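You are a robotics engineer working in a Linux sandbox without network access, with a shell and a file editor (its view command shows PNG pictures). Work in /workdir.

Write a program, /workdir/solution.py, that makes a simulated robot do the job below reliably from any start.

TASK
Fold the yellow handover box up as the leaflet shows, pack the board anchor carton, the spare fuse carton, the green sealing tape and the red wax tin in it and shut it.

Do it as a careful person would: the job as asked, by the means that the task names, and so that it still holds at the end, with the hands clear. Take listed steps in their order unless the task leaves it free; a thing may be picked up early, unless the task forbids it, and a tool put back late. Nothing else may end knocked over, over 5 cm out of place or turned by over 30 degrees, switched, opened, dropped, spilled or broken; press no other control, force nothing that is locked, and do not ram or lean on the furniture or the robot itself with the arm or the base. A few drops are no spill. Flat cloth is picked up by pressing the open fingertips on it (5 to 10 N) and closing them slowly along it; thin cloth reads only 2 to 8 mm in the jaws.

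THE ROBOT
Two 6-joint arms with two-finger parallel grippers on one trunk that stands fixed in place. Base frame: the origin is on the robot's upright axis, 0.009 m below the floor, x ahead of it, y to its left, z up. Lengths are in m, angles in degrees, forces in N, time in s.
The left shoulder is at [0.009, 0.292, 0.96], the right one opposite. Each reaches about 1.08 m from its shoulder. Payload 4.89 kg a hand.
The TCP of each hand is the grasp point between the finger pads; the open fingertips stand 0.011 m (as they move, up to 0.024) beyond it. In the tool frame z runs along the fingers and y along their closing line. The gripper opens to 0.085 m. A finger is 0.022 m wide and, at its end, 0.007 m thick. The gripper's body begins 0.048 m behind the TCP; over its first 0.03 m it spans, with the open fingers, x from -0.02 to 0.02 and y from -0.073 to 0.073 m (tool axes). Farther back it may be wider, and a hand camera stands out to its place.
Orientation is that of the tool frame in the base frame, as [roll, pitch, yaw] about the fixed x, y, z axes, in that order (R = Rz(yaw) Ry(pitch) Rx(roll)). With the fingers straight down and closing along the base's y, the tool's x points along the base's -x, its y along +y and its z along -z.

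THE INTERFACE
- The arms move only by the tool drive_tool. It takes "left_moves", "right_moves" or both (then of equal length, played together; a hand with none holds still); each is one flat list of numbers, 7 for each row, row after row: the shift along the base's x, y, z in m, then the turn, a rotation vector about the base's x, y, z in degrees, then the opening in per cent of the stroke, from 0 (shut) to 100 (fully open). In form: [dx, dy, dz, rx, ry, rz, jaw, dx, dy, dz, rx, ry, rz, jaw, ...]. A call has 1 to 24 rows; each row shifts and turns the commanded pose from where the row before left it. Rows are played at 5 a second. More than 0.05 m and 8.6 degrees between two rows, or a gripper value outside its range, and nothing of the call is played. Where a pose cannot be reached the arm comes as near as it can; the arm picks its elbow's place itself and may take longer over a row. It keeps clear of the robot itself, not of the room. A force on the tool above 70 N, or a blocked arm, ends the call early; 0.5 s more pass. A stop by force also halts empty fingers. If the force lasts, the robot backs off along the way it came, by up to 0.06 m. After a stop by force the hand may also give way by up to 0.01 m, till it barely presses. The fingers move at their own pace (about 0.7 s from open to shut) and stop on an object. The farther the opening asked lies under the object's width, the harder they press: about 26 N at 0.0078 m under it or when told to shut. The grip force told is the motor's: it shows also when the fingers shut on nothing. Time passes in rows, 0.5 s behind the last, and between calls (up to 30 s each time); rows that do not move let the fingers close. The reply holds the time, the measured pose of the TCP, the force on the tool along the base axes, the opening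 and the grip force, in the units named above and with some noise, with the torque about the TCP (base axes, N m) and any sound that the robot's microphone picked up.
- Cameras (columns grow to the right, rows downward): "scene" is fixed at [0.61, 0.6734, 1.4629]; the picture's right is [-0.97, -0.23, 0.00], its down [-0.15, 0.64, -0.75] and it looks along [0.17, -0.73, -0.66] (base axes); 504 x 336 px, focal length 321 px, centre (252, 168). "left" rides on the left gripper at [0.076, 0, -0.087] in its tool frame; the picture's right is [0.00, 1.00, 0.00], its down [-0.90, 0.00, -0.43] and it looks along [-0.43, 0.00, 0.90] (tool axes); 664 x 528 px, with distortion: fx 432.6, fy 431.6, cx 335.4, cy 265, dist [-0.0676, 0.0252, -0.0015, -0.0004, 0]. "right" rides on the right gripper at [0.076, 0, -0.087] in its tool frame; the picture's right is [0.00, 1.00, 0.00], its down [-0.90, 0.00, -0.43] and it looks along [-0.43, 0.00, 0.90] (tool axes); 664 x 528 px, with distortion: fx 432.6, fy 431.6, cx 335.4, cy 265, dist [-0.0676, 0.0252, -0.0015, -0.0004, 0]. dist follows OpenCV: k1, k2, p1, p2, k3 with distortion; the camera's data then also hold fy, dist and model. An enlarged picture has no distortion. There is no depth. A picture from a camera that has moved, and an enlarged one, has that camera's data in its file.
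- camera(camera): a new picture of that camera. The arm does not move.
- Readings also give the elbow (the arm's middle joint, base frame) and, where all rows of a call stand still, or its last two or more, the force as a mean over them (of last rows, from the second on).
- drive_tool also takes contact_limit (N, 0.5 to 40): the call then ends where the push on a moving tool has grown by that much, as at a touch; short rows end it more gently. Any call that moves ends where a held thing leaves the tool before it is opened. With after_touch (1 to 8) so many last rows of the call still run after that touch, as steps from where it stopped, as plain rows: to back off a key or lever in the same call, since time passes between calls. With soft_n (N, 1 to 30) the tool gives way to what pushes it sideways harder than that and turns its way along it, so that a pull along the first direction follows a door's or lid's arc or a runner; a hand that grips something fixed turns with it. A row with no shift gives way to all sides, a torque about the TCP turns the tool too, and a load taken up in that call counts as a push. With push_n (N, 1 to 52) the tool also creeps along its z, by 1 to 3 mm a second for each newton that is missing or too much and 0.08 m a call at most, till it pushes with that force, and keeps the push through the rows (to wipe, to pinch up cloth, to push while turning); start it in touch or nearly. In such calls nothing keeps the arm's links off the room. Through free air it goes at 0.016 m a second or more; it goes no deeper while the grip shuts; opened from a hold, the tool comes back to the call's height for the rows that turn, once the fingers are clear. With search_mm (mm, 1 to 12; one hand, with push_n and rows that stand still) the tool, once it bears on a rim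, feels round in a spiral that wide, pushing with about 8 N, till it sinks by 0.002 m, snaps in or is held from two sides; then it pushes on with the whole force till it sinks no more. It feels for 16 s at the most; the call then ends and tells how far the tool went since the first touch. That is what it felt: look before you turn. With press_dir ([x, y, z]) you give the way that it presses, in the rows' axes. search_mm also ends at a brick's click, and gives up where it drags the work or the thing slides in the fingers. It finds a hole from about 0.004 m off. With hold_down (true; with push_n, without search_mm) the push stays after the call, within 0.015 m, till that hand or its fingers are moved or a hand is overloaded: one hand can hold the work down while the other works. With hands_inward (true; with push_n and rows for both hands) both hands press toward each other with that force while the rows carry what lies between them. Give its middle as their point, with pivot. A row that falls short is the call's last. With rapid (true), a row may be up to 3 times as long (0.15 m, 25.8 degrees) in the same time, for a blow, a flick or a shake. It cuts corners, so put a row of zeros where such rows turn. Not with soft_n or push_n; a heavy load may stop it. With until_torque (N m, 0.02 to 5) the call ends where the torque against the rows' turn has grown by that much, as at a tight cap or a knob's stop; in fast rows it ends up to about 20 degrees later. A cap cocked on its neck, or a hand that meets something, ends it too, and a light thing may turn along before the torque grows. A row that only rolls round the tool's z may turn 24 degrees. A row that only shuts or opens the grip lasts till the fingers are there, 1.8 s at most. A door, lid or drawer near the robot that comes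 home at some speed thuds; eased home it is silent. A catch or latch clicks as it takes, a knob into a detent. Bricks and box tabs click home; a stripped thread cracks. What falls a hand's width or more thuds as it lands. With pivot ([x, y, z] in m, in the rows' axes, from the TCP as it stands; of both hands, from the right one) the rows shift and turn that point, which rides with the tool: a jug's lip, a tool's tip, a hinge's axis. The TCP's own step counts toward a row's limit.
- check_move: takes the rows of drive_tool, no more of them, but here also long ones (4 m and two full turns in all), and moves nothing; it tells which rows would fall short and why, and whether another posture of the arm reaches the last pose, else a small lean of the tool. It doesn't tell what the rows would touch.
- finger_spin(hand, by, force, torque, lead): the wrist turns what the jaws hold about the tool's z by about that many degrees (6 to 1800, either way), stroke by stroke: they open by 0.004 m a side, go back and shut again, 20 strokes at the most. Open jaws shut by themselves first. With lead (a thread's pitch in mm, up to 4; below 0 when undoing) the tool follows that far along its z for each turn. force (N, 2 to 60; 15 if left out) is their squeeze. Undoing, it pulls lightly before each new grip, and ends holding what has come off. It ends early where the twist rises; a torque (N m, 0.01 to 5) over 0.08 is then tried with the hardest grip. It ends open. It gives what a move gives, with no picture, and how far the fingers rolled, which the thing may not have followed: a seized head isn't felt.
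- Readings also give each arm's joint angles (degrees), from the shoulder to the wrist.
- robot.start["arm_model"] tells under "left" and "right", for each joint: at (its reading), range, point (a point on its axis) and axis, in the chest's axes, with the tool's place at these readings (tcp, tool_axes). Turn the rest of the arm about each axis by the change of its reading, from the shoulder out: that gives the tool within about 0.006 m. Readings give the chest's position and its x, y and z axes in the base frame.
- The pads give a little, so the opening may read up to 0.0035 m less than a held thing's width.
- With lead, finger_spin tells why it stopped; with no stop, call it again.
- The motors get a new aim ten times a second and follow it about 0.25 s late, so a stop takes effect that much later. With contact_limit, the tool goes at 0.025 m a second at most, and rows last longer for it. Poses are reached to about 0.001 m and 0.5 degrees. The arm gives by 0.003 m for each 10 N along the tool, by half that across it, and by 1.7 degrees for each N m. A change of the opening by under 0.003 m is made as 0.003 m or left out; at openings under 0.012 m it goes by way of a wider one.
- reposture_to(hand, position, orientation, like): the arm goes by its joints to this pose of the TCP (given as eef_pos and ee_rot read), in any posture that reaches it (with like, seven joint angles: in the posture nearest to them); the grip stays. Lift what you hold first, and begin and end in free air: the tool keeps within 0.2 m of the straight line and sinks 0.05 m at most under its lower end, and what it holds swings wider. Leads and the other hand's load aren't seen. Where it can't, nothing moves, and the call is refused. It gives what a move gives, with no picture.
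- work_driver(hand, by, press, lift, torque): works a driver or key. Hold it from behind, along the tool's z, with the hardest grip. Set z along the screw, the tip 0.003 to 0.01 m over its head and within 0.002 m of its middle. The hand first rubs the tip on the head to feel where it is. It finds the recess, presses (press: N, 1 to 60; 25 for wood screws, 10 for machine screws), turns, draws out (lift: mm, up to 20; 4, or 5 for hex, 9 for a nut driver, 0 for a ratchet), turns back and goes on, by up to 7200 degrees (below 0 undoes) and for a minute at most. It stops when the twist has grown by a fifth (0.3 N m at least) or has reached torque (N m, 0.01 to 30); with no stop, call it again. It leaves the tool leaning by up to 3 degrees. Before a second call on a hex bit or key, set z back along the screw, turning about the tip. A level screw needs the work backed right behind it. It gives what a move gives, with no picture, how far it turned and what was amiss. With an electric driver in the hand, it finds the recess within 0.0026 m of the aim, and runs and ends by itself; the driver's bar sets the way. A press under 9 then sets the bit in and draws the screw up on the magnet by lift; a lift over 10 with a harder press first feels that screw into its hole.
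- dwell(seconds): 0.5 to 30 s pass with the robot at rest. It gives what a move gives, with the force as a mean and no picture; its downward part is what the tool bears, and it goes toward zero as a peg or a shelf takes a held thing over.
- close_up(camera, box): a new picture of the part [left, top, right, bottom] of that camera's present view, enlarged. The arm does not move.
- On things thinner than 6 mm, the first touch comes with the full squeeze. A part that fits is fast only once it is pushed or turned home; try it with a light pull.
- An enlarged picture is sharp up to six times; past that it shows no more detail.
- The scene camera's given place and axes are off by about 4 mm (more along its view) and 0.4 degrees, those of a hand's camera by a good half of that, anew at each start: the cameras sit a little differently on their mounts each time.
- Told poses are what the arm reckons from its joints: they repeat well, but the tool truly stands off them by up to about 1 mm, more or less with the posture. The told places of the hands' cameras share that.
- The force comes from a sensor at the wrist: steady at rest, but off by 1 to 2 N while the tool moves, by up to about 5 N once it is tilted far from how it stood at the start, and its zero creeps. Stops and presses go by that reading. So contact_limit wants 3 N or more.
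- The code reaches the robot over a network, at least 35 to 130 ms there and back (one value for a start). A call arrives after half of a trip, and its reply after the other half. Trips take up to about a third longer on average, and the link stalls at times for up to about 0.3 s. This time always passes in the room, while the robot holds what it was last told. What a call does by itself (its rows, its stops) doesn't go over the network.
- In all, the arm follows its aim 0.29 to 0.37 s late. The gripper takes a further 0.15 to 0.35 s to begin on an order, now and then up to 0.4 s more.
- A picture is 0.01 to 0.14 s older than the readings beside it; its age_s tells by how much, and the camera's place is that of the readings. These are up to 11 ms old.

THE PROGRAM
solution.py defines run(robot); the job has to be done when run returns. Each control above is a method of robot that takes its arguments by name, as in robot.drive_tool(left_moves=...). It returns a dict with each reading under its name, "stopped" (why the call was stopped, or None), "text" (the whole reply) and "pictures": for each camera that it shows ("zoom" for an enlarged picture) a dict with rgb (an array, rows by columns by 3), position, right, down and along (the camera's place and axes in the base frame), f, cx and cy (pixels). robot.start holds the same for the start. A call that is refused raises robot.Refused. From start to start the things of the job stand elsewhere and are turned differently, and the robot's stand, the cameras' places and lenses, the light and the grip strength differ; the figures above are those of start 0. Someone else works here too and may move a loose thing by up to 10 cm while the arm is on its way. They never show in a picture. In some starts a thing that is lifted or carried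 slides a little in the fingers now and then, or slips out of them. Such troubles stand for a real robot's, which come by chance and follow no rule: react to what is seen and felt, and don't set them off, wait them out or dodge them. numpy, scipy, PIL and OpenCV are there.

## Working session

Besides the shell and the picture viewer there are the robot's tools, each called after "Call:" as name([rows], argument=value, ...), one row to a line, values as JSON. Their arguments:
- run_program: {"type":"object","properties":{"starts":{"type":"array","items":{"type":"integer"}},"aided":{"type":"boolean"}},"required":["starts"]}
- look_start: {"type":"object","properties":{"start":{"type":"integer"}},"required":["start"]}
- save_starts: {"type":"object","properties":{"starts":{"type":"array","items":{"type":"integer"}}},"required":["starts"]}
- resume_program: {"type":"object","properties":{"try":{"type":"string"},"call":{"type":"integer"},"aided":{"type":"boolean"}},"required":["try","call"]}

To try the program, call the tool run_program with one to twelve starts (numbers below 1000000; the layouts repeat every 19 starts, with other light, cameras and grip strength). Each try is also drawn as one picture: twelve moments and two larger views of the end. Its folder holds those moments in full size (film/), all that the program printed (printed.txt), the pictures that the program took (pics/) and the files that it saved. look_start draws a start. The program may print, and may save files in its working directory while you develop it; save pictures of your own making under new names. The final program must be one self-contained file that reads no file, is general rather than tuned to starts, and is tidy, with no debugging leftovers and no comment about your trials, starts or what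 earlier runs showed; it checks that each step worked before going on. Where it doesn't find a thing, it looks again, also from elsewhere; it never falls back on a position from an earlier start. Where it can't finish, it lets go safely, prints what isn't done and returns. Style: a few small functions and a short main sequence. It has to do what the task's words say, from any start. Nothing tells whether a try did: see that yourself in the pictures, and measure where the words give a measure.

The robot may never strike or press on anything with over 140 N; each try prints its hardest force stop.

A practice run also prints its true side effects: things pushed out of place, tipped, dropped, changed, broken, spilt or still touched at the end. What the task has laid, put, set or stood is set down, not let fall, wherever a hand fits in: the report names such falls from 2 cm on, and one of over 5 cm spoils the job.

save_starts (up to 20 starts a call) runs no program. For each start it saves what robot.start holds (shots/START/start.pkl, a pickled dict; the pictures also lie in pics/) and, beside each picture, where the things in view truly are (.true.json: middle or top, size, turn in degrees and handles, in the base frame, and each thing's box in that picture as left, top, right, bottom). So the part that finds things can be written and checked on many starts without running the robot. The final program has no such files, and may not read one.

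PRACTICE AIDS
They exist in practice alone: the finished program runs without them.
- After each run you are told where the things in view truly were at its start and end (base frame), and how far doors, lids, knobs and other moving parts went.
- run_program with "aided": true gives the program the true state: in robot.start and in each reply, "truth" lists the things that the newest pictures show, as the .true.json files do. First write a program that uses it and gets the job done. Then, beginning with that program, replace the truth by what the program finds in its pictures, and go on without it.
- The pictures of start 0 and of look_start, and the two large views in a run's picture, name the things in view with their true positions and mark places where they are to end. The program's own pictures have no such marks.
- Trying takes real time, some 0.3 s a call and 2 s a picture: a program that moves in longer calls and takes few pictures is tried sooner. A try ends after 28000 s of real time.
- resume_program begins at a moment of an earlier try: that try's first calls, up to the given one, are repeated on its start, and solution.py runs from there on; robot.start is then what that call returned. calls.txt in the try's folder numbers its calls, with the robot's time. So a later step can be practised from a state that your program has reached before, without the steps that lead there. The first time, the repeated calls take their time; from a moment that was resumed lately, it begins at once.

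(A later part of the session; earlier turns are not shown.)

View /workdir/tmp/sheet.png

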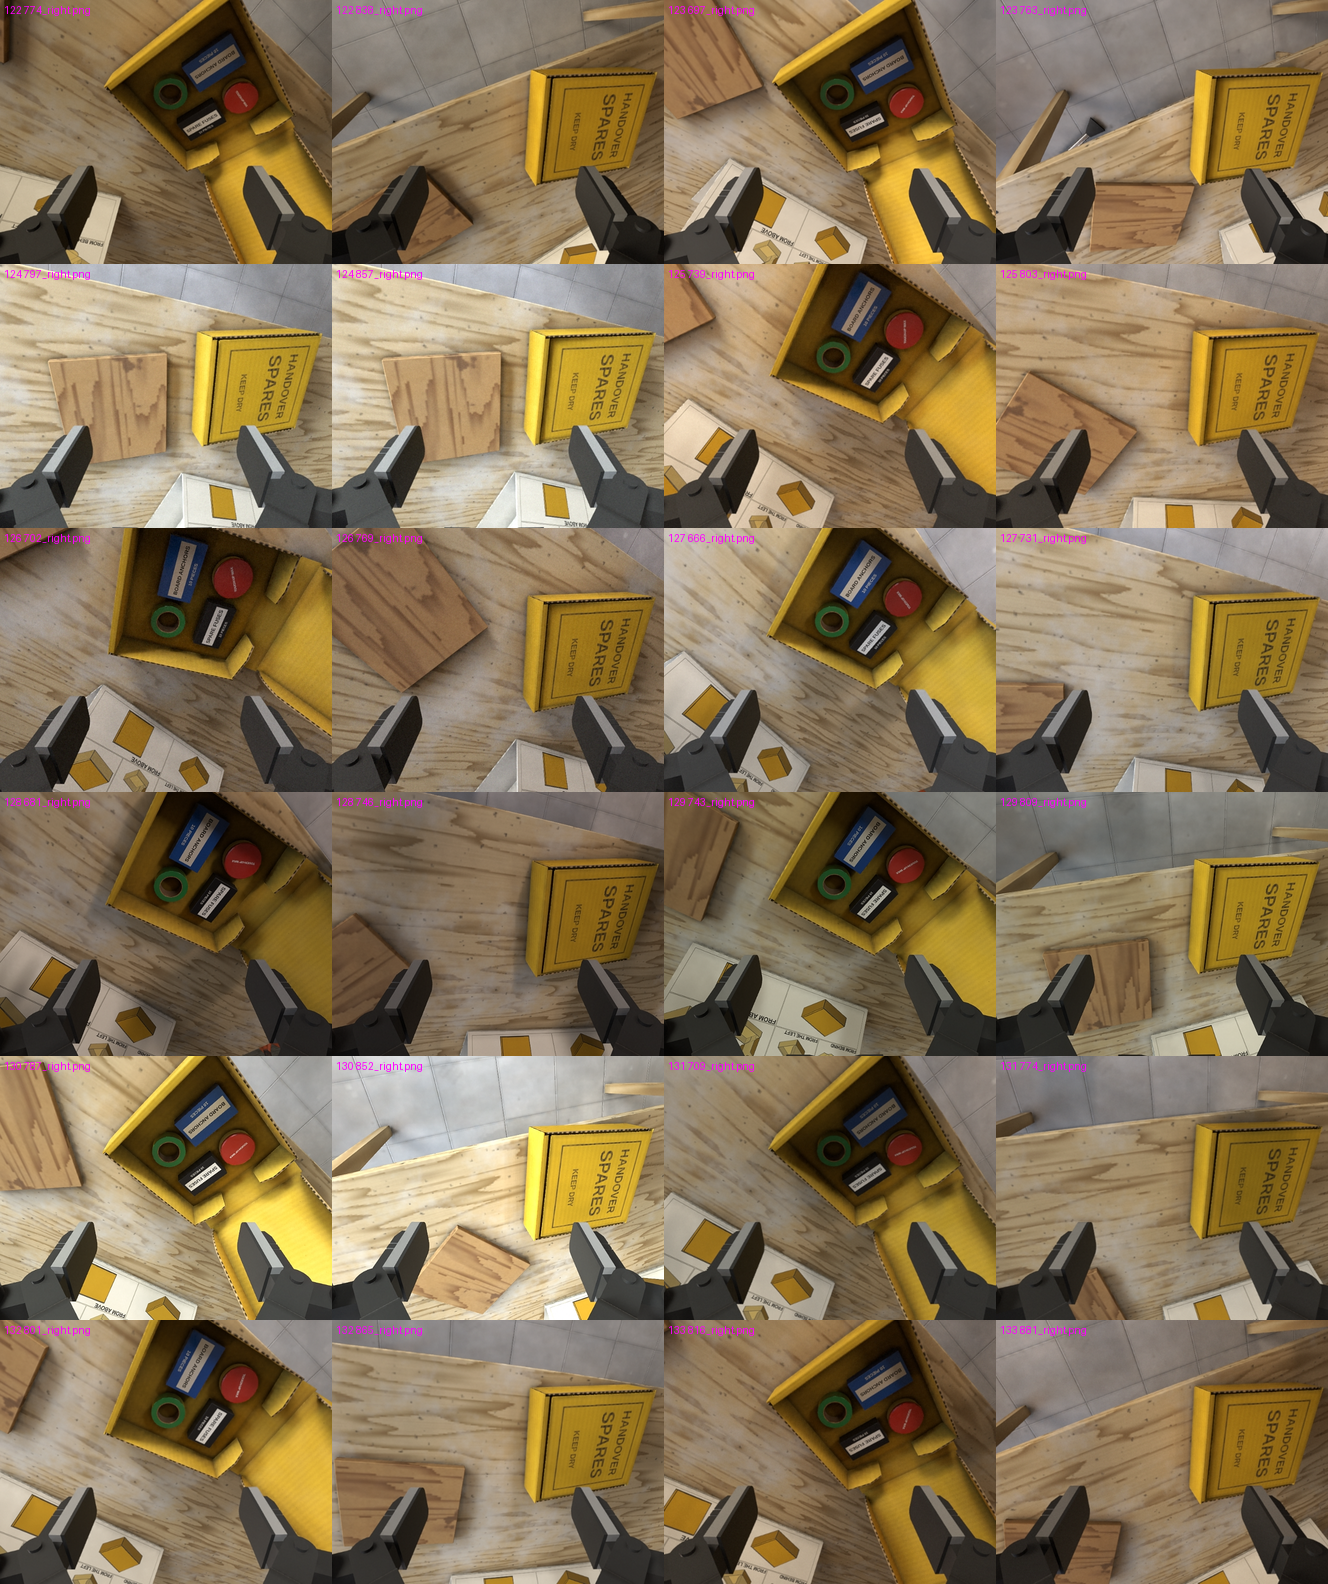

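```bash
cd /workdir && cat runs/069_start124/printed.txt | tail -20; ls runs/069_start124/pics/*.png | tail -8; cat tmp/sheet.py; cat dev/shut.py
```

```text
The box is folded, packed and shut.
runs/069_start124/pics/795_left.png
runs/069_start124/pics/797_right.png
runs/069_start124/pics/814_left.png
runs/069_start124/pics/816_right.png
runs/069_start124/pics/836_left.png
runs/069_start124/pics/838_right.png
runs/069_start124/pics/855_left.png
runs/069_start124/pics/857_right.png
import sys,glob
from PIL import Image,ImageDraw
ds=sorted(glob.glob('runs/%s_*'%sys.argv[1])); W,H=332,264; n=len(ds); cols=4
S=Image.new('RGB',(W*cols,H*((2*n+cols-1)//cols)))
for i,d in enumerate(ds):
    p=sorted(glob.glob(d+'/pics/*_right.png'),key=lambda f:int(f.split('/')[-1].split('_')[0]))
    for j,f in enumerate((p[-4],p[-1])):
        im=Image.open(f).convert('RGB').resize((W,H),Image.LANCZOS); ImageDraw.Draw(im).text((4,4),d.split('start')[1]+' '+f.split('/')[-1],fill=(255,0,255))
        k=2*i+j; S.paste(im,(k%cols*W,k//cols*H))
    print(d,len(p))
S.save('tmp/sheet.png')
# ---------------------------------------------------------------- shutting

BEHIND_WALL = np.array([0, HALF_Y + CARD / 2, 46])


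def behind_lid(lid, away=(0, 0, 0)):
    return straddle(on_lid(90, lid, 45, CARD / 2) + away, BEHIND_WALL + away, 0)


def lid_ajar(rig):
    return 180 - rig.known["back"] - rig.known["lid"]


def bring_lid_over(rig):
    """With the box held, pushes the back wall upright at its crease, so that the lid's wings pass over the ears."""
    def at(angle, away=(0, 0, 0)):
        return pose(swing(BACK_HINGE, Y, WALL + 9, angle) + away, behind_lid(50)[1])

    rig.travel("right", pose((0, -91, 72), pointing(-X, -Y, 35)))
    free = rig.force("right")
    rig.move("right", rig.shifted("right", -15 * Z), step=3)
    bear_down(rig, "right", free, 25)
    hover(rig, "left", (-170, 340, 310), pointing(-X, Y, 20))
    rig.travel("left", at(16, (0, 130, 85)))
    rig.move("left", at(16, (0, 60, 0)))
    rig.move("left", *[at(angle) for angle in np.linspace(16, 93, 8)], step=6)
    rig.move("left", *[behind_lid(50, (0, 3, 9))] * 4, behind_lid(50), step=3)
    rig.move("right", rig.standing("right"), rig.standing("right", (0, -10, 10)), rig.standing("right", (0, -70, 20)))


def tuck_flap(rig, bend):
    """One hand bends the flap in and leads it behind the front wall while the other lowers the lid."""
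    def before_flap(lid, flap, off=4):
        return pose(on_flap(90, lid, flap, 21, off), pointing(-X, -Y, 55))

    start = max(90 - lid_ajar(rig), 66)
    rig.travel("right", before_flap(start, 50, 50))
    rig.move("left", behind_lid(start - 8), behind_lid(start), step=3)
    rig.move("right", before_flap(start, 50, 10), step=8)
    rig.move("right", *[before_flap(start, flap) for flap in np.linspace(62, bend, 5)], step=3)
    rig.move("right", *[before_flap(lid, bend) for lid in np.linspace(start, 79.5, 4)], step=4)
    rig.move("left", behind_lid(75), behind_lid(82), step=3)
    rig.move("right", rig.shifted("right", (0, -50, 35)), step=8)
    rig.move("left", *[behind_lid(lid) for lid in (86, 91, 94)], step=3)
    rig.wait(4)
    rig.move("left", rig.shifted("left", (0, 6, 20)), rig.shifted("left", (0, 120, 100)), step=8)
    rig.known.update(dict.fromkeys(PANELS.keys() - {"floor"}, 90))


def press_home(rig):
    """Presses on the seam of lid and front wall, which seats the flap and the tabs."""
    rig.travel("right", pose((0, -88, 75), pointing(-Y, -X, 8, -3)))
    free = rig.force("right")
    rig.move("right", rig.shifted("right", -17 * Z), step=3)
    bear_down(rig, "right", free, 38)
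    rig.wait(4)
    let_go(rig, "right")
    look(rig, "back", "lid")


def shut_lid(rig):
    """shut the lid"""
    look(rig, "back", "lid", "flap")
    wide_open = dict(rig.known)
    for bend in (122, 130, 138):
        if lid_ajar(rig) > 35:
            bring_lid_over(rig)
        else:
            rig.travel("left", behind_lid(80 - lid_ajar(rig), (0, 20, 20)))
        tuck_flap(rig, bend)
        if not looks_right(rig, "back", "lid"):
            rig.known = dict(wide_open)
            look(rig, "back", "lid", "flap")
        elif lid_ajar(rig) < 10:
            press_home(rig)
            if lid_ajar(rig) < 4:
                return
    raise Failed("the lid does not stay shut")
```

```bash
cd /workdir && ls runs/069_start124/pics/*.png | sed 's/.*\///' | sort -n | tail -22 | tr '\n' ' '; python3 - <<'E'
import glob
from PIL import Image,ImageDraw
d='runs/069_start124'
p=sorted(glob.glob(d+'/pics/*_right.png')+glob.glob(d+'/pics/*_left.png'),key=lambda f:int(f.split('/')[-1].split('_')[0]))[-16:]
W,H=400,318
S=Image.new('RGB',(W*4,H*4))
for k,f in enumerate(p):
    im=Image.open(f).convert('RGB').resize((W,H),Image.LANCZOS); ImageDraw.Draw(im).text((4,4),f.split('/')[-1],fill=(255,0,255)); S.paste(im,(k%4*W,k//4*H))
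S.save('tmp/s124.png')
E
ls runs/069_start124; tail -5 runs/069_start124/calls.txt
```

```text
676_right.png 680_right.png 688_left.png 699_right.png 704_right.png 708_right.png 716_left.png 727_right.png 731_right.png 735_right.png 743_left.png 753_right.png 759_left.png 761_right.png 795_left.png 797_right.png 814_left.png 816_right.png 836_left.png 838_right.png 855_left.png 857_right.png calls.txt
film
film.png
pics
printed.txt
solution.py
789 1448.9 s drive_tool
790 1450.0 s dwell
791 1450.1 s camera
792 1451.3 s dwell
793 1451.4 s camera
```

View /workdir/tmp/s124.png

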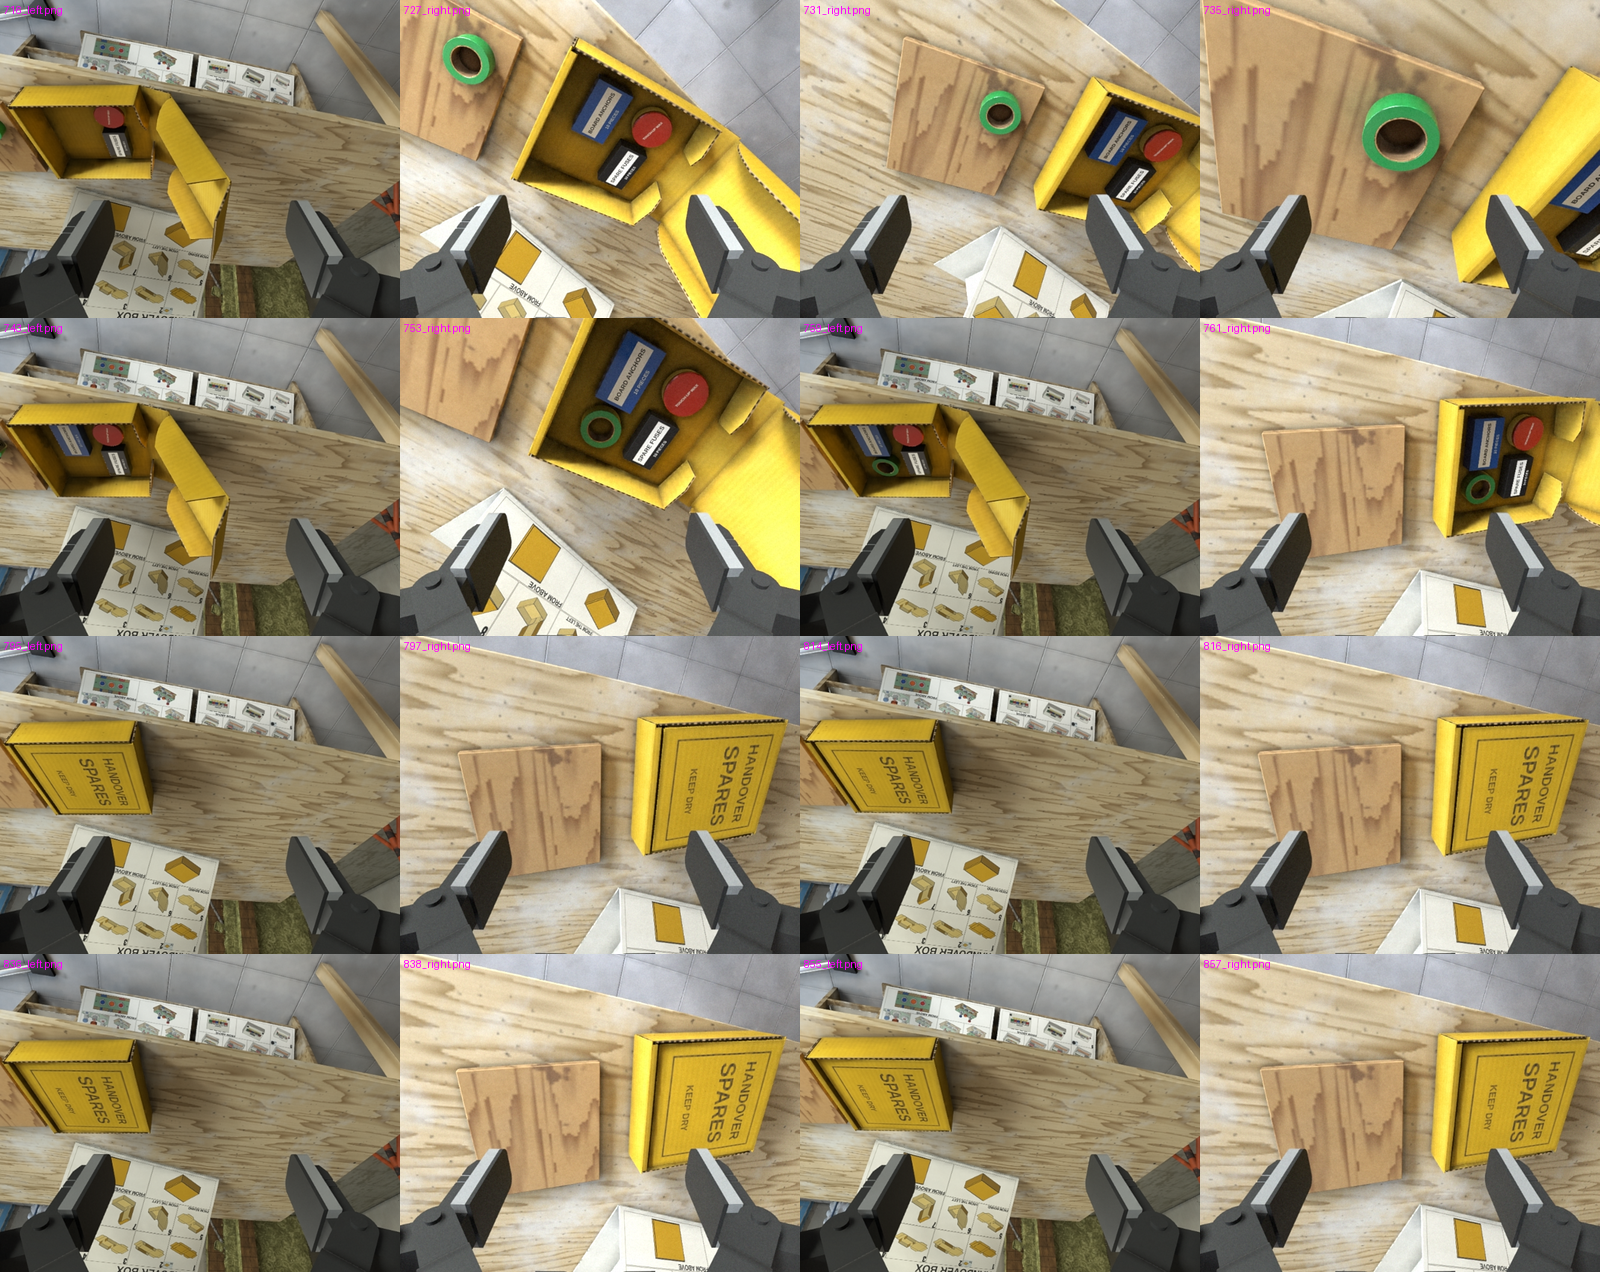

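Call:
run_program(starts=[134,135,136,137,138,139,140,141,142,143,144,145])

```text
start 134: the program ran to its end; ended at 1360 s after 800 calls; force stops 0; side effects: none; picture: runs/070_start134/film.png
truly, at the start (base frame, m): yellow handover box middle [0.822, 0.123, 0.751], turned -19.0 degrees; board anchor carton middle [0.85, -0.219, 0.772], turned 39.0 degrees; yellow handover box inside top [0.823, 0.125, 0.752], turned -19.0 degrees; spare fuse carton middle [0.833, -0.349, 0.771], turned 45.0 degrees; green sealing tape middle [0.907, -0.283, 0.771], turned 42.0 degrees; red wax tin middle [0.776, -0.285, 0.771], turned 42.0 degrees; yellow handover box left front ear middle [0.671, 0.046, 0.751], turned to -0.0 degrees (shut 90.0, open 0.0); yellow handover box left side middle [0.71, 0.162, 0.751], turned to 0.0 degrees (shut 90.0, open 0.0); yellow handover box front wall middle [0.782, 0.007, 0.751], turned to -0.0 degrees (shut 90.0, open 0.0); yellow handover box wall top middle [0.773, -0.022, 0.751], turned to -0.0 degrees (shut 90.0, open 0.0); yellow handover box left back ear middle [0.75, 0.278, 0.751], turned to 0.0 degrees (shut 90.0, open 0.0); yellow handover box inner wall middle [0.763, -0.049, 0.751], turned to -0.0 degrees (shut 90.0, open 0.0); spares board middle [0.841, -0.284, 0.755], turned 42.0 degrees; yellow handover box back wall middle [0.862, 0.24, 0.751], turned to -0.0 degrees (shut 90.0, open 0.0); yellow handover box right front ear middle [0.894, -0.031, 0.751], turned to -0.0 degrees (shut 90.0, open 0.0); yellow handover box right side middle [0.934, 0.085, 0.751], turned to 0.0 degrees (shut 90.0, open 0.0)
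truly, at the end (base frame, m): yellow handover box middle [0.708, 0.075, 0.751], turned -25.0 degrees; yellow handover box wall top middle [0.669, -0.01, 0.803], turned to 93.2 degrees (shut 90.0, open 0.0); yellow handover box left front ear middle [0.612, 0.016, 0.777], turned to 89.6 degrees (shut 90.0, open 0.0); yellow handover box front wall middle [0.667, -0.013, 0.777], turned to 89.5 degrees (shut 90.0, open 0.0); yellow handover box inner wall middle [0.67, -0.007, 0.777], turned to 87.3 degrees (shut 90.0, open 0.0); yellow handover box lid flap middle [0.672, -0.003, 0.779], turned to 85.5 degrees (shut 90.0, open 0.0); yellow handover box lid middle [0.711, 0.081, 0.802], turned to 93.0 degrees (shut 90.0, open 0.0); yellow handover box left lid wing middle [0.632, 0.114, 0.782], turned to 96.0 degrees (shut 90.0, open 0.0); yellow handover box left side middle [0.625, 0.113, 0.777], turned to 89.6 degrees (shut 90.0, open 0.0); yellow handover box right lid wing middle [0.787, 0.043, 0.782], turned to 93.5 degrees (shut 90.0, open 0.0); yellow handover box right side middle [0.791, 0.037, 0.777], turned to 89.6 degrees (shut 90.0, open 0.0); yellow handover box left back ear middle [0.69, 0.186, 0.777], turned to 89.5 degrees (shut 90.0, open 0.0); yellow handover box back wall middle [0.749, 0.164, 0.777], turned to 87.7 degrees (shut 90.0, open 0.0); spares board middle [0.841, -0.284, 0.755], turned 42.0 degrees
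truly, parts that move: yellow handover box left front ear turns from 90 (shut) to 0 (open) degrees: -0 at the start, -77.1 to 139.9 on the way, 89.6 at the end; yellow handover box left side turns from 90 (shut) to 0 (open) degrees: 0 at the start, 0 to 160.6 on the way, 89.6 at the end; yellow handover box front wall turns from 90 (shut) to 0 (open) degrees: -0 at the start, -0 to 90.9 on the way, 89.5 at the end; yellow handover box wall top turns from 90 (shut) to 0 (open) degrees: -0 at the start, -0 to 98.2 on the way, 93.2 at the end; yellow handover box left back ear turns from 90 (shut) to 0 (open) degrees: 0 at the start, -77.1 to 139.9 on the way, 89.5 at the end; yellow handover box inner wall turns from 90 (shut) to 0 (open) degrees: -0 at the start, -5.7 to 108.9 on the way, 87.3 at the end; yellow handover box back wall turns from 90 (shut) to 0 (open) degrees: -0 at the start, -0.4 to 88 on the way, 87.7 at the end; yellow handover box right front ear turns from 90 (shut) to 0 (open) degrees: -0 at the start, -71.8 to 139.3 on the way, 89.6 at the end
The box is folded, packed and shut.

start 135: the program ran to its end; ended at 1437 s after 807 calls; force stops 0; side effects: none; picture: runs/070_start135/film.png
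truly, at the start (base frame, m): yellow handover box middle [0.821, 0.289, 0.754], turned 2.0 degrees; board anchor carton middle [0.907, -0.172, 0.775], turned -165.0 degrees; yellow handover box inside top [0.821, 0.291, 0.755], turned 2.0 degrees; spare fuse carton middle [0.975, -0.059, 0.774], turned -159.0 degrees; green sealing tape middle [0.88, -0.09, 0.774], turned -162.0 degrees; red wax tin middle [1.002, -0.14, 0.774], turned -162.0 degrees; yellow handover box left back ear middle [0.698, 0.407, 0.754], turned to 0.0 degrees (shut 90.0, open 0.0); yellow handover box left side middle [0.703, 0.284, 0.754], turned to 0.0 degrees (shut 90.0, open 0.0); yellow handover box left lid wing middle [0.703, 0.53, 0.754], turned to 0.0 degrees (shut 90.0, open 0.0); yellow handover box back wall middle [0.816, 0.413, 0.754], turned to -0.0 degrees (shut 90.0, open 0.0); yellow handover box lid middle [0.811, 0.53, 0.754], turned to 0.0 degrees (shut 90.0, open 0.0); yellow handover box left front ear middle [0.709, 0.162, 0.754], turned to -0.0 degrees (shut 90.0, open 0.0); yellow handover box right back ear middle [0.934, 0.417, 0.754], turned to 0.0 degrees (shut 90.0, open 0.0); yellow handover box lid flap middle [0.806, 0.644, 0.754], turned to 0.0 degrees (shut 90.0, open 0.0); yellow handover box front wall middle [0.826, 0.166, 0.754], turned to -0.0 degrees (shut 90.0, open 0.0); yellow handover box right lid wing middle [0.919, 0.539, 0.754], turned to 0.0 degrees (shut 90.0, open 0.0)
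truly, at the end (base frame, m): yellow handover box middle [0.689, 0.155, 0.754], turned -5.0 degrees; yellow handover box wall top middle [0.68, 0.062, 0.807], turned to 93.1 degrees (shut 90.0, open 0.0); yellow handover box front wall middle [0.68, 0.059, 0.78], turned to 89.5 degrees (shut 90.0, open 0.0); yellow handover box inner wall middle [0.68, 0.065, 0.78], turned to 87.4 degrees (shut 90.0, open 0.0); yellow handover box lid flap middle [0.681, 0.07, 0.782], turned to 85.4 degrees (shut 90.0, open 0.0); yellow handover box lid middle [0.689, 0.162, 0.806], turned to 93.0 degrees (shut 90.0, open 0.0); yellow handover box left lid wing middle [0.604, 0.167, 0.785], turned to 94.5 degrees (shut 90.0, open 0.0); yellow handover box left side middle [0.597, 0.164, 0.78], turned to 89.6 degrees (shut 90.0, open 0.0); yellow handover box right lid wing middle [0.773, 0.151, 0.785], turned to 96.6 degrees (shut 90.0, open 0.0); yellow handover box right side middle [0.78, 0.146, 0.78], turned to 89.6 degrees (shut 90.0, open 0.0); yellow handover box left back ear middle [0.635, 0.254, 0.781], turned to 89.5 degrees (shut 90.0, open 0.0); yellow handover box back wall middle [0.698, 0.252, 0.78], turned to 87.7 degrees (shut 90.0, open 0.0); spares board middle [0.941, -0.115, 0.758], turned -162.0 degrees
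truly, parts that move: yellow handover box left back ear turns from 90 (shut) to 0 (open) degrees: 0 at the start, -75.1 to 139.7 on the way, 89.5 at the end; yellow handover box left side turns from 90 (shut) to 0 (open) degrees: 0 at the start, 0 to 160 on the way, 89.6 at the end; yellow handover box left lid wing turns from 90 (shut) to 0 (open) degrees: 0 at the start, 0 to 163.7 on the way, 94.5 at the end; yellow handover box back wall turns from 90 (shut) to 0 (open) degrees: -0 at the start, -0.2 to 89.7 on the way, 87.7 at the end; yellow handover box lid turns from 90 (shut) to 0 (open) degrees: 0 at the start, 0 to 93 on the way, 93 at the end; yellow handover box left front ear turns from 90 (shut) to 0 (open) degrees: -0 at the start, -75.1 to 140.3 on the way, 89.6 at the end; yellow handover box right back ear turns from 90 (shut) to 0 (open) degrees: 0 at the start, -72.9 to 140.1 on the way, 89.7 at the end; yellow handover box lid flap turns from 90 (shut) to 0 (open) degrees: 0 at the start, -2.1 to 110.2 on the way, 85.4 at the end
The box is folded, packed and shut.

start 136: the program ran to its end; ended at 1344 s after 742 calls; force stops 0; side effects: none; picture: runs/070_start136/film.png
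truly, at the start (base frame, m): yellow handover box middle [0.778, 0.196, 0.746], turned 13.0 degrees; board anchor carton middle [0.945, -0.137, 0.767], turned -52.0 degrees; yellow handover box inside top [0.778, 0.198, 0.748], turned 13.0 degrees; spare fuse carton middle [0.815, -0.117, 0.767], turned -46.0 degrees; green sealing tape middle [0.88, -0.193, 0.766], turned -49.0 degrees; red wax tin middle [0.88, -0.061, 0.767], turned -49.0 degrees; yellow handover box left back ear middle [0.635, 0.288, 0.746], turned to 0.0 degrees (shut 90.0, open 0.0); yellow handover box left lid wing middle [0.617, 0.41, 0.746], turned to 0.0 degrees (shut 90.0, open 0.0); yellow handover box left side middle [0.663, 0.169, 0.746], turned to 0.0 degrees (shut 90.0, open 0.0); yellow handover box back wall middle [0.75, 0.316, 0.746], turned to -0.0 degrees (shut 90.0, open 0.0); yellow handover box lid middle [0.723, 0.431, 0.746], turned to 0.0 degrees (shut 90.0, open 0.0); yellow handover box left front ear middle [0.691, 0.05, 0.746], turned to -0.0 degrees (shut 90.0, open 0.0); yellow handover box right back ear middle [0.865, 0.343, 0.746], turned to 0.0 degrees (shut 90.0, open 0.0); yellow handover box lid flap middle [0.696, 0.541, 0.746], turned to 0.0 degrees (shut 90.0, open 0.0); yellow handover box right lid wing middle [0.827, 0.459, 0.746], turned to 0.0 degrees (shut 90.0, open 0.0); yellow handover box front wall middle [0.806, 0.076, 0.746], turned to -0.0 degrees (shut 90.0, open 0.0)
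truly, at the end (base frame, m): yellow handover box middle [0.718, 0.166, 0.746], turned 9.0 degrees; yellow handover box wall top middle [0.732, 0.074, 0.799], turned to 94.0 degrees (shut 90.0, open 0.0); yellow handover box front wall middle [0.733, 0.07, 0.773], turned to 89.5 degrees (shut 90.0, open 0.0); yellow handover box inner wall middle [0.732, 0.077, 0.773], turned to 86.4 degrees (shut 90.0, open 0.0); yellow handover box lid flap middle [0.731, 0.081, 0.775], turned to 85.5 degrees (shut 90.0, open 0.0); yellow handover box lid middle [0.717, 0.173, 0.798], turned to 93.0 degrees (shut 90.0, open 0.0); yellow handover box left lid wing middle [0.634, 0.157, 0.777], turned to 97.6 degrees (shut 90.0, open 0.0); yellow handover box left side middle [0.627, 0.152, 0.773], turned to 89.7 degrees (shut 90.0, open 0.0); spares board middle [0.88, -0.127, 0.751], turned -49.0 degrees; yellow handover box right lid wing middle [0.801, 0.183, 0.777], turned to 96.1 degrees (shut 90.0, open 0.0); yellow handover box right side middle [0.808, 0.18, 0.773], turned to 89.7 degrees (shut 90.0, open 0.0); yellow handover box left back ear middle [0.642, 0.249, 0.773], turned to 89.5 degrees (shut 90.0, open 0.0); yellow handover box back wall middle [0.703, 0.263, 0.773], turned to 87.7 degrees (shut 90.0, open 0.0)
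truly, parts that move: yellow handover box left back ear turns from 90 (shut) to 0 (open) degrees: 0 at the start, -75 to 140.1 on the way, 89.5 at the end; yellow handover box left lid wing turns from 90 (shut) to 0 (open) degrees: 0 at the start, -2.5 to 168 on the way, 97.6 at the end; yellow handover box left side turns from 90 (shut) to 0 (open) degrees: 0 at the start, 0 to 160 on the way, 89.7 at the end; yellow handover box back wall turns from 90 (shut) to 0 (open) degrees: -0 at the start, -0.3 to 90.5 on the way, 87.7 at the end; yellow handover box lid turns from 90 (shut) to 0 (open) degrees: 0 at the start, -0.1 to 93 on the way, 93 at the end; yellow handover box left front ear turns from 90 (shut) to 0 (open) degrees: -0 at the start, -75.1 to 139.9 on the way, 89.6 at the end; yellow handover box right back ear turns from 90 (shut) to 0 (open) degrees: 0 at the start, -71.6 to 140.4 on the way, 89.6 at the end; yellow handover box lid flap turns from 90 (shut) to 0 (open) degrees: 0 at the start, -2 to 110.9 on the way, 85.5 at the end
The box is folded, packed and shut.

start 137: the program ran to its end; ended at 1224 s after 685 calls; force stops 0; side effects: none; picture: runs/070_start137/film.png
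truly, at the start (base frame, m): yellow handover box middle [0.793, 0.205, 0.745], turned 9.0 degrees; board anchor carton middle [0.752, -0.081, 0.766], turned 92.0 degrees; yellow handover box inside top [0.793, 0.207, 0.747], turned 9.0 degrees; spare fuse carton middle [0.847, -0.173, 0.766], turned 98.0 degrees; green sealing tape middle [0.838, -0.074, 0.765], turned 95.0 degrees; red wax tin middle [0.761, -0.181, 0.766], turned 95.0 degrees; yellow handover box left back ear middle [0.657, 0.308, 0.745], turned to 0.0 degrees (shut 90.0, open 0.0); yellow handover box left lid wing middle [0.648, 0.43, 0.745], turned to 0.0 degrees (shut 90.0, open 0.0); yellow handover box left side middle [0.676, 0.187, 0.745], turned to 0.0 degrees (shut 90.0, open 0.0); yellow handover box back wall middle [0.774, 0.327, 0.745], turned to -0.0 degrees (shut 90.0, open 0.0); spares board middle [0.8, -0.127, 0.75], turned 95.0 degrees; yellow handover box lid middle [0.756, 0.443, 0.745], turned to 0.0 degrees (shut 90.0, open 0.0); yellow handover box left front ear middle [0.695, 0.066, 0.745], turned to -0.0 degrees (shut 90.0, open 0.0); yellow handover box lid flap middle [0.738, 0.555, 0.745], turned to 0.0 degrees (shut 90.0, open 0.0); yellow handover box right back ear middle [0.89, 0.344, 0.745], turned to 0.0 degrees (shut 90.0, open 0.0); yellow handover box inner wall middle [0.821, 0.025, 0.745], turned to -0.0 degrees (shut 90.0, open 0.0)
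truly, at the end (base frame, m): yellow handover box middle [0.706, 0.165, 0.745], turned 3.0 degrees; yellow handover box wall top middle [0.711, 0.071, 0.798], turned to 93.2 degrees (shut 90.0, open 0.0); yellow handover box front wall middle [0.712, 0.068, 0.772], turned to 89.5 degrees (shut 90.0, open 0.0); yellow handover box inner wall middle [0.711, 0.075, 0.772], turned to 87.3 degrees (shut 90.0, open 0.0); yellow handover box lid flap middle [0.711, 0.079, 0.771], turned to 84.4 degrees (shut 90.0, open 0.0); spares board middle [0.8, -0.127, 0.75], turned 95.0 degrees; yellow handover box lid middle [0.706, 0.172, 0.796], turned to 93.9 degrees (shut 90.0, open 0.0); yellow handover box left side middle [0.614, 0.159, 0.772], turned to 89.6 degrees (shut 90.0, open 0.0); yellow handover box left lid wing middle [0.621, 0.164, 0.775], turned to 96.2 degrees (shut 90.0, open 0.0); yellow handover box right lid wing middle [0.79, 0.174, 0.775], turned to 97.1 degrees (shut 90.0, open 0.0); yellow handover box right side middle [0.797, 0.17, 0.772], turned to 89.6 degrees (shut 90.0, open 0.0); yellow handover box left back ear middle [0.638, 0.254, 0.772], turned to 89.5 degrees (shut 90.0, open 0.0); yellow handover box back wall middle [0.7, 0.262, 0.772], turned to 87.7 degrees (shut 90.0, open 0.0)
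truly, parts that move: yellow handover box left back ear turns from 90 (shut) to 0 (open) degrees: 0 at the start, -77.1 to 139.9 on the way, 89.5 at the end; yellow handover box left lid wing turns from 90 (shut) to 0 (open) degrees: 0 at the start, 0 to 166.7 on the way, 96.2 at the end; yellow handover box left side turns from 90 (shut) to 0 (open) degrees: 0 at the start, 0 to 160.6 on the way, 89.6 at the end; yellow handover box back wall turns from 90 (shut) to 0 (open) degrees: -0 at the start, -0.8 to 90.5 on the way, 87.7 at the end; yellow handover box lid turns from 90 (shut) to 0 (open) degrees: 0 at the start, 0 to 94 on the way, 93.9 at the end; yellow handover box left front ear turns from 90 (shut) to 0 (open) degrees: -0 at the start, -77.1 to 140.5 on the way, 89.6 at the end; yellow handover box lid flap turns from 90 (shut) to 0 (open) degrees: 0 at the start, -2.2 to 107.5 on the way, 84.4 at the end; yellow handover box right back ear turns from 90 (shut) to 0 (open) degrees: 0 at the start, -71.7 to 140.6 on the way, 89.5 at the end
The box is folded, packed and shut.

start 138: the program ran to its end; ended at 1306 s after 690 calls; force stops 0; side effects: none; picture: runs/070_start138/film.png
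truly, at the start (base frame, m): yellow handover box middle [0.765, 0.382, 0.753], turned 29.0 degrees; board anchor carton middle [0.862, -0.098, 0.774], turned 8.0 degrees; yellow handover box inside top [0.764, 0.384, 0.755], turned 29.0 degrees; spare fuse carton middle [0.78, -0.201, 0.774], turned 14.0 degrees; green sealing tape middle [0.878, -0.183, 0.773], turned 11.0 degrees; red wax tin middle [0.764, -0.116, 0.774], turned 11.0 degrees; yellow handover box left side middle [0.662, 0.325, 0.753], turned to 0.0 degrees (shut 90.0, open 0.0); yellow handover box left back ear middle [0.603, 0.432, 0.753], turned to 0.0 degrees (shut 90.0, open 0.0); yellow handover box left front ear middle [0.722, 0.218, 0.753], turned to -0.0 degrees (shut 90.0, open 0.0); yellow handover box back wall middle [0.705, 0.49, 0.753], turned to -0.0 degrees (shut 90.0, open 0.0); yellow handover box front wall middle [0.825, 0.275, 0.753], turned to -0.0 degrees (shut 90.0, open 0.0); yellow handover box wall top middle [0.84, 0.248, 0.753], turned to -0.0 degrees (shut 90.0, open 0.0); yellow handover box left lid wing middle [0.552, 0.544, 0.753], turned to 0.0 degrees (shut 90.0, open 0.0); yellow handover box inner wall middle [0.854, 0.223, 0.753], turned to 0.0 degrees (shut 90.0, open 0.0); spares board middle [0.821, -0.15, 0.758], turned 11.0 degrees; yellow handover box lid middle [0.648, 0.593, 0.753], turned to 0.0 degrees (shut 90.0, open 0.0)
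truly, at the end (base frame, m): yellow handover box middle [0.715, 0.17, 0.753], turned 22.0 degrees; yellow handover box wall top middle [0.749, 0.083, 0.806], turned to 93.7 degrees (shut 90.0, open 0.0); yellow handover box front wall middle [0.75, 0.08, 0.78], turned to 89.5 degrees (shut 90.0, open 0.0); yellow handover box inner wall middle [0.748, 0.086, 0.78], turned to 86.7 degrees (shut 90.0, open 0.0); yellow handover box lid flap middle [0.746, 0.09, 0.778], turned to 84.2 degrees (shut 90.0, open 0.0); spares board middle [0.821, -0.15, 0.758], turned 11.0 degrees; yellow handover box lid middle [0.712, 0.176, 0.803], turned to 94.1 degrees (shut 90.0, open 0.0); yellow handover box left side middle [0.63, 0.136, 0.78], turned to 89.7 degrees (shut 90.0, open 0.0); yellow handover box left lid wing middle [0.635, 0.143, 0.782], turned to 97.0 degrees (shut 90.0, open 0.0); yellow handover box right lid wing middle [0.792, 0.205, 0.782], turned to 96.2 degrees (shut 90.0, open 0.0); yellow handover box right side middle [0.8, 0.203, 0.78], turned to 89.7 degrees (shut 90.0, open 0.0); yellow handover box left back ear middle [0.623, 0.234, 0.78], turned to 89.5 degrees (shut 90.0, open 0.0); yellow handover box back wall middle [0.679, 0.261, 0.78], turned to 87.8 degrees (shut 90.0, open 0.0)
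truly, parts that move: yellow handover box left side turns from 90 (shut) to 0 (open) degrees: 0 at the start, 0 to 160.7 on the way, 89.7 at the end; yellow handover box left back ear turns from 90 (shut) to 0 (open) degrees: 0 at the start, -77.3 to 139.6 on the way, 89.5 at the end; yellow handover box left front ear turns from 90 (shut) to 0 (open) degrees: -0 at the start, -77.4 to 140.6 on the way, 89.6 at the end; yellow handover box back wall turns from 90 (shut) to 0 (open) degrees: -0 at the start, -0.4 to 89.3 on the way, 87.8 at the end; yellow handover box front wall turns from 90 (shut) to 0 (open) degrees: -0 at the start, -0.2 to 91 on the way, 89.5 at the end; yellow handover box wall top turns from 90 (shut) to 0 (open) degrees: -0 at the start, -0.2 to 97.5 on the way, 93.7 at the end; yellow handover box left lid wing turns from 90 (shut) to 0 (open) degrees: 0 at the start, -0.3 to 167.5 on the way, 97 at the end; yellow handover box inner wall turns from 90 (shut) to 0 (open) degrees: 0 at the start, -5.8 to 109 on the way, 86.7 at the end
The box is folded, packed and shut.

start 139: the program ran to its end; ended at 1216 s after 684 calls; force stops 0; side effects: none; picture: runs/070_start139/film.png
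truly, at the start (base frame, m): yellow handover box middle [0.728, 0.342, 0.745], turned 6.0 degrees; board anchor carton middle [0.733, -0.05, 0.766], turned 136.0 degrees; yellow handover box inside top [0.728, 0.343, 0.747], turned 6.0 degrees; spare fuse carton middle [0.865, -0.052, 0.766], turned 142.0 degrees; green sealing tape middle [0.79, 0.014, 0.765], turned 139.0 degrees; red wax tin middle [0.808, -0.117, 0.766], turned 139.0 degrees; yellow handover box left back ear middle [0.599, 0.452, 0.745], turned to 0.0 degrees (shut 90.0, open 0.0); spares board middle [0.799, -0.051, 0.75], turned 139.0 degrees; yellow handover box left side middle [0.611, 0.33, 0.745], turned to 0.0 degrees (shut 90.0, open 0.0); yellow handover box back wall middle [0.716, 0.464, 0.745], turned to -0.0 degrees (shut 90.0, open 0.0); yellow handover box left lid wing middle [0.597, 0.574, 0.745], turned to 0.0 degrees (shut 90.0, open 0.0); yellow handover box lid middle [0.704, 0.582, 0.745], turned to 0.0 degrees (shut 90.0, open 0.0); yellow handover box left front ear middle [0.623, 0.208, 0.745], turned to -0.0 degrees (shut 90.0, open 0.0); yellow handover box right back ear middle [0.834, 0.475, 0.745], turned to 0.0 degrees (shut 90.0, open 0.0); yellow handover box front wall middle [0.741, 0.219, 0.745], turned to -0.0 degrees (shut 90.0, open 0.0); yellow handover box right side middle [0.846, 0.353, 0.745], turned to 0.0 degrees (shut 90.0, open 0.0)
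truly, at the end (base frame, m): yellow handover box middle [0.655, 0.206, 0.745], turned 1.0 degrees; yellow handover box wall top middle [0.657, 0.112, 0.798], turned to 93.4 degrees (shut 90.0, open 0.0); yellow handover box front wall middle [0.657, 0.109, 0.772], turned to 89.5 degrees (shut 90.0, open 0.0); yellow handover box inner wall middle [0.657, 0.116, 0.772], turned to 87.1 degrees (shut 90.0, open 0.0); yellow handover box lid flap middle [0.657, 0.12, 0.774], turned to 85.5 degrees (shut 90.0, open 0.0); yellow handover box lid middle [0.655, 0.213, 0.797], turned to 93.0 degrees (shut 90.0, open 0.0); yellow handover box left lid wing middle [0.571, 0.209, 0.776], turned to 97.2 degrees (shut 90.0, open 0.0); yellow handover box left side middle [0.564, 0.205, 0.772], turned to 89.7 degrees (shut 90.0, open 0.0); spares board middle [0.799, -0.051, 0.75], turned 139.0 degrees; yellow handover box left back ear middle [0.592, 0.299, 0.772], turned to 89.5 degrees (shut 90.0, open 0.0); yellow handover box right lid wing middle [0.74, 0.211, 0.776], turned to 95.7 degrees (shut 90.0, open 0.0); yellow handover box right side middle [0.747, 0.207, 0.772], turned to 89.7 degrees (shut 90.0, open 0.0); yellow handover box back wall middle [0.654, 0.304, 0.772], turned to 87.7 degrees (shut 90.0, open 0.0)
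truly, parts that move: yellow handover box left back ear turns from 90 (shut) to 0 (open) degrees: 0 at the start, -77.1 to 140 on the way, 89.5 at the end; yellow handover box left side turns from 90 (shut) to 0 (open) degrees: 0 at the start, 0 to 160.6 on the way, 89.7 at the end; yellow handover box back wall turns from 90 (shut) to 0 (open) degrees: -0 at the start, -1 to 90.1 on the way, 87.7 at the end; yellow handover box left lid wing turns from 90 (shut) to 0 (open) degrees: 0 at the start, -0.1 to 168.4 on the way, 97.2 at the end; yellow handover box lid turns from 90 (shut) to 0 (open) degrees: 0 at the start, 0 to 93 on the way, 93 at the end; yellow handover box left front ear turns from 90 (shut) to 0 (open) degrees: -0 at the start, -77.2 to 140.3 on the way, 89.6 at the end; yellow handover box right back ear turns from 90 (shut) to 0 (open) degrees: 0 at the start, -74.4 to 140.4 on the way, 89.7 at the end; yellow handover box front wall turns from 90 (shut) to 0 (open) degrees: -0 at the start, -0.5 to 90.5 on the way, 89.5 at the end
The box is folded, packed and shut.

start 140: the program ran to its end; ended at 1197 s after 667 calls; force stops 0; side effects: none; picture: runs/070_start140/film.png
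truly, at the start (base frame, m): yellow handover box middle [0.736, 0.188, 0.737], turned 10.0 degrees; board anchor carton middle [0.86, -0.182, 0.758], turned -172.0 degrees; yellow handover box inside top [0.735, 0.189, 0.738], turned 10.0 degrees; spare fuse carton middle [0.942, -0.078, 0.757], turned -166.0 degrees; green sealing tape middle [0.844, -0.097, 0.757], turned -169.0 degrees; red wax tin middle [0.958, -0.163, 0.757], turned -169.0 degrees; yellow handover box left side middle [0.619, 0.168, 0.737], turned to 0.0 degrees (shut 90.0, open 0.0); yellow handover box left back ear middle [0.599, 0.289, 0.737], turned to 0.0 degrees (shut 90.0, open 0.0); yellow handover box back wall middle [0.715, 0.309, 0.737], turned to -0.0 degrees (shut 90.0, open 0.0); yellow handover box left front ear middle [0.64, 0.047, 0.737], turned to -0.0 degrees (shut 90.0, open 0.0); yellow handover box front wall middle [0.756, 0.066, 0.737], turned to -0.0 degrees (shut 90.0, open 0.0); yellow handover box right side middle [0.852, 0.208, 0.737], turned to 0.0 degrees (shut 90.0, open 0.0); yellow handover box right back ear middle [0.831, 0.328, 0.737], turned to 0.0 degrees (shut 90.0, open 0.0); yellow handover box left lid wing middle [0.588, 0.411, 0.737], turned to 0.0 degrees (shut 90.0, open 0.0); yellow handover box lid middle [0.695, 0.426, 0.737], turned to 0.0 degrees (shut 90.0, open 0.0); yellow handover box wall top middle [0.761, 0.037, 0.737], turned to -0.0 degrees (shut 90.0, open 0.0)
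truly, at the end (base frame, m): yellow handover box middle [0.712, 0.166, 0.737], turned 7.0 degrees; yellow handover box wall top middle [0.724, 0.073, 0.79], turned to 93.5 degrees (shut 90.0, open 0.0); yellow handover box front wall middle [0.724, 0.07, 0.763], turned to 89.5 degrees (shut 90.0, open 0.0); yellow handover box inner wall middle [0.724, 0.077, 0.763], turned to 86.9 degrees (shut 90.0, open 0.0); yellow handover box lid flap middle [0.723, 0.081, 0.764], turned to 84.9 degrees (shut 90.0, open 0.0); yellow handover box lid middle [0.711, 0.173, 0.788], turned to 93.5 degrees (shut 90.0, open 0.0); yellow handover box left lid wing middle [0.628, 0.159, 0.767], turned to 96.6 degrees (shut 90.0, open 0.0); yellow handover box left side middle [0.621, 0.155, 0.763], turned to 89.7 degrees (shut 90.0, open 0.0); yellow handover box right lid wing middle [0.796, 0.181, 0.767], turned to 96.7 degrees (shut 90.0, open 0.0); spares board middle [0.901, -0.13, 0.741], turned -169.0 degrees; yellow handover box right side middle [0.803, 0.178, 0.763], turned to 89.7 degrees (shut 90.0, open 0.0); yellow handover box left back ear middle [0.639, 0.251, 0.763], turned to 89.5 degrees (shut 90.0, open 0.0); yellow handover box back wall middle [0.7, 0.263, 0.763], turned to 87.7 degrees (shut 90.0, open 0.0)
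truly, parts that move: yellow handover box left side turns from 90 (shut) to 0 (open) degrees: 0 at the start, 0 to 160.7 on the way, 89.7 at the end; yellow handover box left back ear turns from 90 (shut) to 0 (open) degrees: 0 at the start, -77.5 to 140.2 on the way, 89.5 at the end; yellow handover box back wall turns from 90 (shut) to 0 (open) degrees: -0 at the start, -0.1 to 89.3 on the way, 87.7 at the end; yellow handover box left front ear turns from 90 (shut) to 0 (open) degrees: -0 at the start, -77.6 to 140.1 on the way, 89.6 at the end; yellow handover box front wall turns from 90 (shut) to 0 (open) degrees: -0 at the start, -1 to 91 on the way, 89.5 at the end; yellow handover box right side turns from 90 (shut) to 0 (open) degrees: 0 at the start, 0 to 159.3 on the way, 89.7 at the end; yellow handover box right back ear turns from 90 (shut) to 0 (open) degrees: 0 at the start, -72.7 to 140 on the way, 89.5 at the end; yellow handover box left lid wing turns from 90 (shut) to 0 (open) degrees: 0 at the start, 0 to 167.2 on the way, 96.6 at the end
The box is folded, packed and shut.

start 141: the program ran to its end; ended at 1217 s after 665 calls; force stops 0; side effects: none; picture: runs/070_start141/film.png
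truly, at the start (base frame, m): yellow handover box middle [0.783, 0.084, 0.742], turned -18.0 degrees; board anchor carton middle [0.732, -0.256, 0.763], turned 96.0 degrees; yellow handover box inside top [0.783, 0.085, 0.743], turned -18.0 degrees; spare fuse carton middle [0.832, -0.341, 0.762], turned 102.0 degrees; green sealing tape middle [0.817, -0.243, 0.762], turned 99.0 degrees; red wax tin middle [0.747, -0.354, 0.762], turned 99.0 degrees; yellow handover box left side middle [0.67, 0.12, 0.742], turned to 0.0 degrees (shut 90.0, open 0.0); yellow handover box left front ear middle [0.633, 0.003, 0.742], turned to -0.0 degrees (shut 90.0, open 0.0); spares board middle [0.782, -0.298, 0.746], turned 99.0 degrees; yellow handover box left back ear middle [0.708, 0.237, 0.742], turned to 0.0 degrees (shut 90.0, open 0.0); yellow handover box front wall middle [0.745, -0.034, 0.742], turned to -0.0 degrees (shut 90.0, open 0.0); yellow handover box back wall middle [0.821, 0.201, 0.742], turned to -0.0 degrees (shut 90.0, open 0.0); yellow handover box wall top middle [0.736, -0.062, 0.742], turned to -0.0 degrees (shut 90.0, open 0.0); yellow handover box left lid wing middle [0.755, 0.35, 0.742], turned to 0.0 degrees (shut 90.0, open 0.0); yellow handover box inner wall middle [0.727, -0.09, 0.742], turned to -0.0 degrees (shut 90.0, open 0.0); yellow handover box lid middle [0.857, 0.313, 0.742], turned to 0.0 degrees (shut 90.0, open 0.0)
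truly, at the end (base frame, m): yellow handover box middle [0.732, 0.071, 0.742], turned -20.0 degrees; yellow handover box wall top middle [0.699, -0.017, 0.795], turned to 93.6 degrees (shut 90.0, open 0.0); yellow handover box front wall middle [0.698, -0.02, 0.769], turned to 89.5 degrees (shut 90.0, open 0.0); yellow handover box inner wall middle [0.7, -0.014, 0.768], turned to 86.9 degrees (shut 90.0, open 0.0); yellow handover box lid flap middle [0.702, -0.01, 0.771], turned to 85.4 degrees (shut 90.0, open 0.0); yellow handover box lid middle [0.734, 0.077, 0.794], turned to 93.0 degrees (shut 90.0, open 0.0); yellow handover box left lid wing middle [0.653, 0.104, 0.773], turned to 95.6 degrees (shut 90.0, open 0.0); yellow handover box left side middle [0.646, 0.103, 0.769], turned to 89.7 degrees (shut 90.0, open 0.0); yellow handover box right lid wing middle [0.813, 0.045, 0.773], turned to 94.7 degrees (shut 90.0, open 0.0); yellow handover box right side middle [0.818, 0.039, 0.769], turned to 89.7 degrees (shut 90.0, open 0.0); yellow handover box left back ear middle [0.706, 0.18, 0.769], turned to 89.5 degrees (shut 90.0, open 0.0); spares board middle [0.782, -0.298, 0.746], turned 99.0 degrees; yellow handover box back wall middle [0.766, 0.162, 0.769], turned to 87.7 degrees (shut 90.0, open 0.0)
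truly, parts that move: yellow handover box left side turns from 90 (shut) to 0 (open) degrees: 0 at the start, 0 to 160.4 on the way, 89.7 at the end; yellow handover box left front ear turns from 90 (shut) to 0 (open) degrees: -0 at the start, -76.5 to 140.2 on the way, 89.6 at the end; yellow handover box left back ear turns from 90 (shut) to 0 (open) degrees: 0 at the start, -76.5 to 139.7 on the way, 89.5 at the end; yellow handover box front wall turns from 90 (shut) to 0 (open) degrees: -0 at the start, -0 to 91 on the way, 89.5 at the end; yellow handover box back wall turns from 90 (shut) to 0 (open) degrees: -0 at the start, -0 to 90.5 on the way, 87.7 at the end; yellow handover box wall top turns from 90 (shut) to 0 (open) degrees: -0 at the start, -0 to 98.2 on the way, 93.6 at the end; yellow handover box left lid wing turns from 90 (shut) to 0 (open) degrees: 0 at the start, 0 to 165.7 on the way, 95.6 at the end; yellow handover box inner wall turns from 90 (shut) to 0 (open) degrees: -0 at the start, -5.7 to 109.2 on the way, 86.9 at the end
The box is folded, packed and shut.

start 142: the program ran to its end; ended at 1227 s after 698 calls; force stops 0; side effects: none; picture: runs/070_start142/film.png
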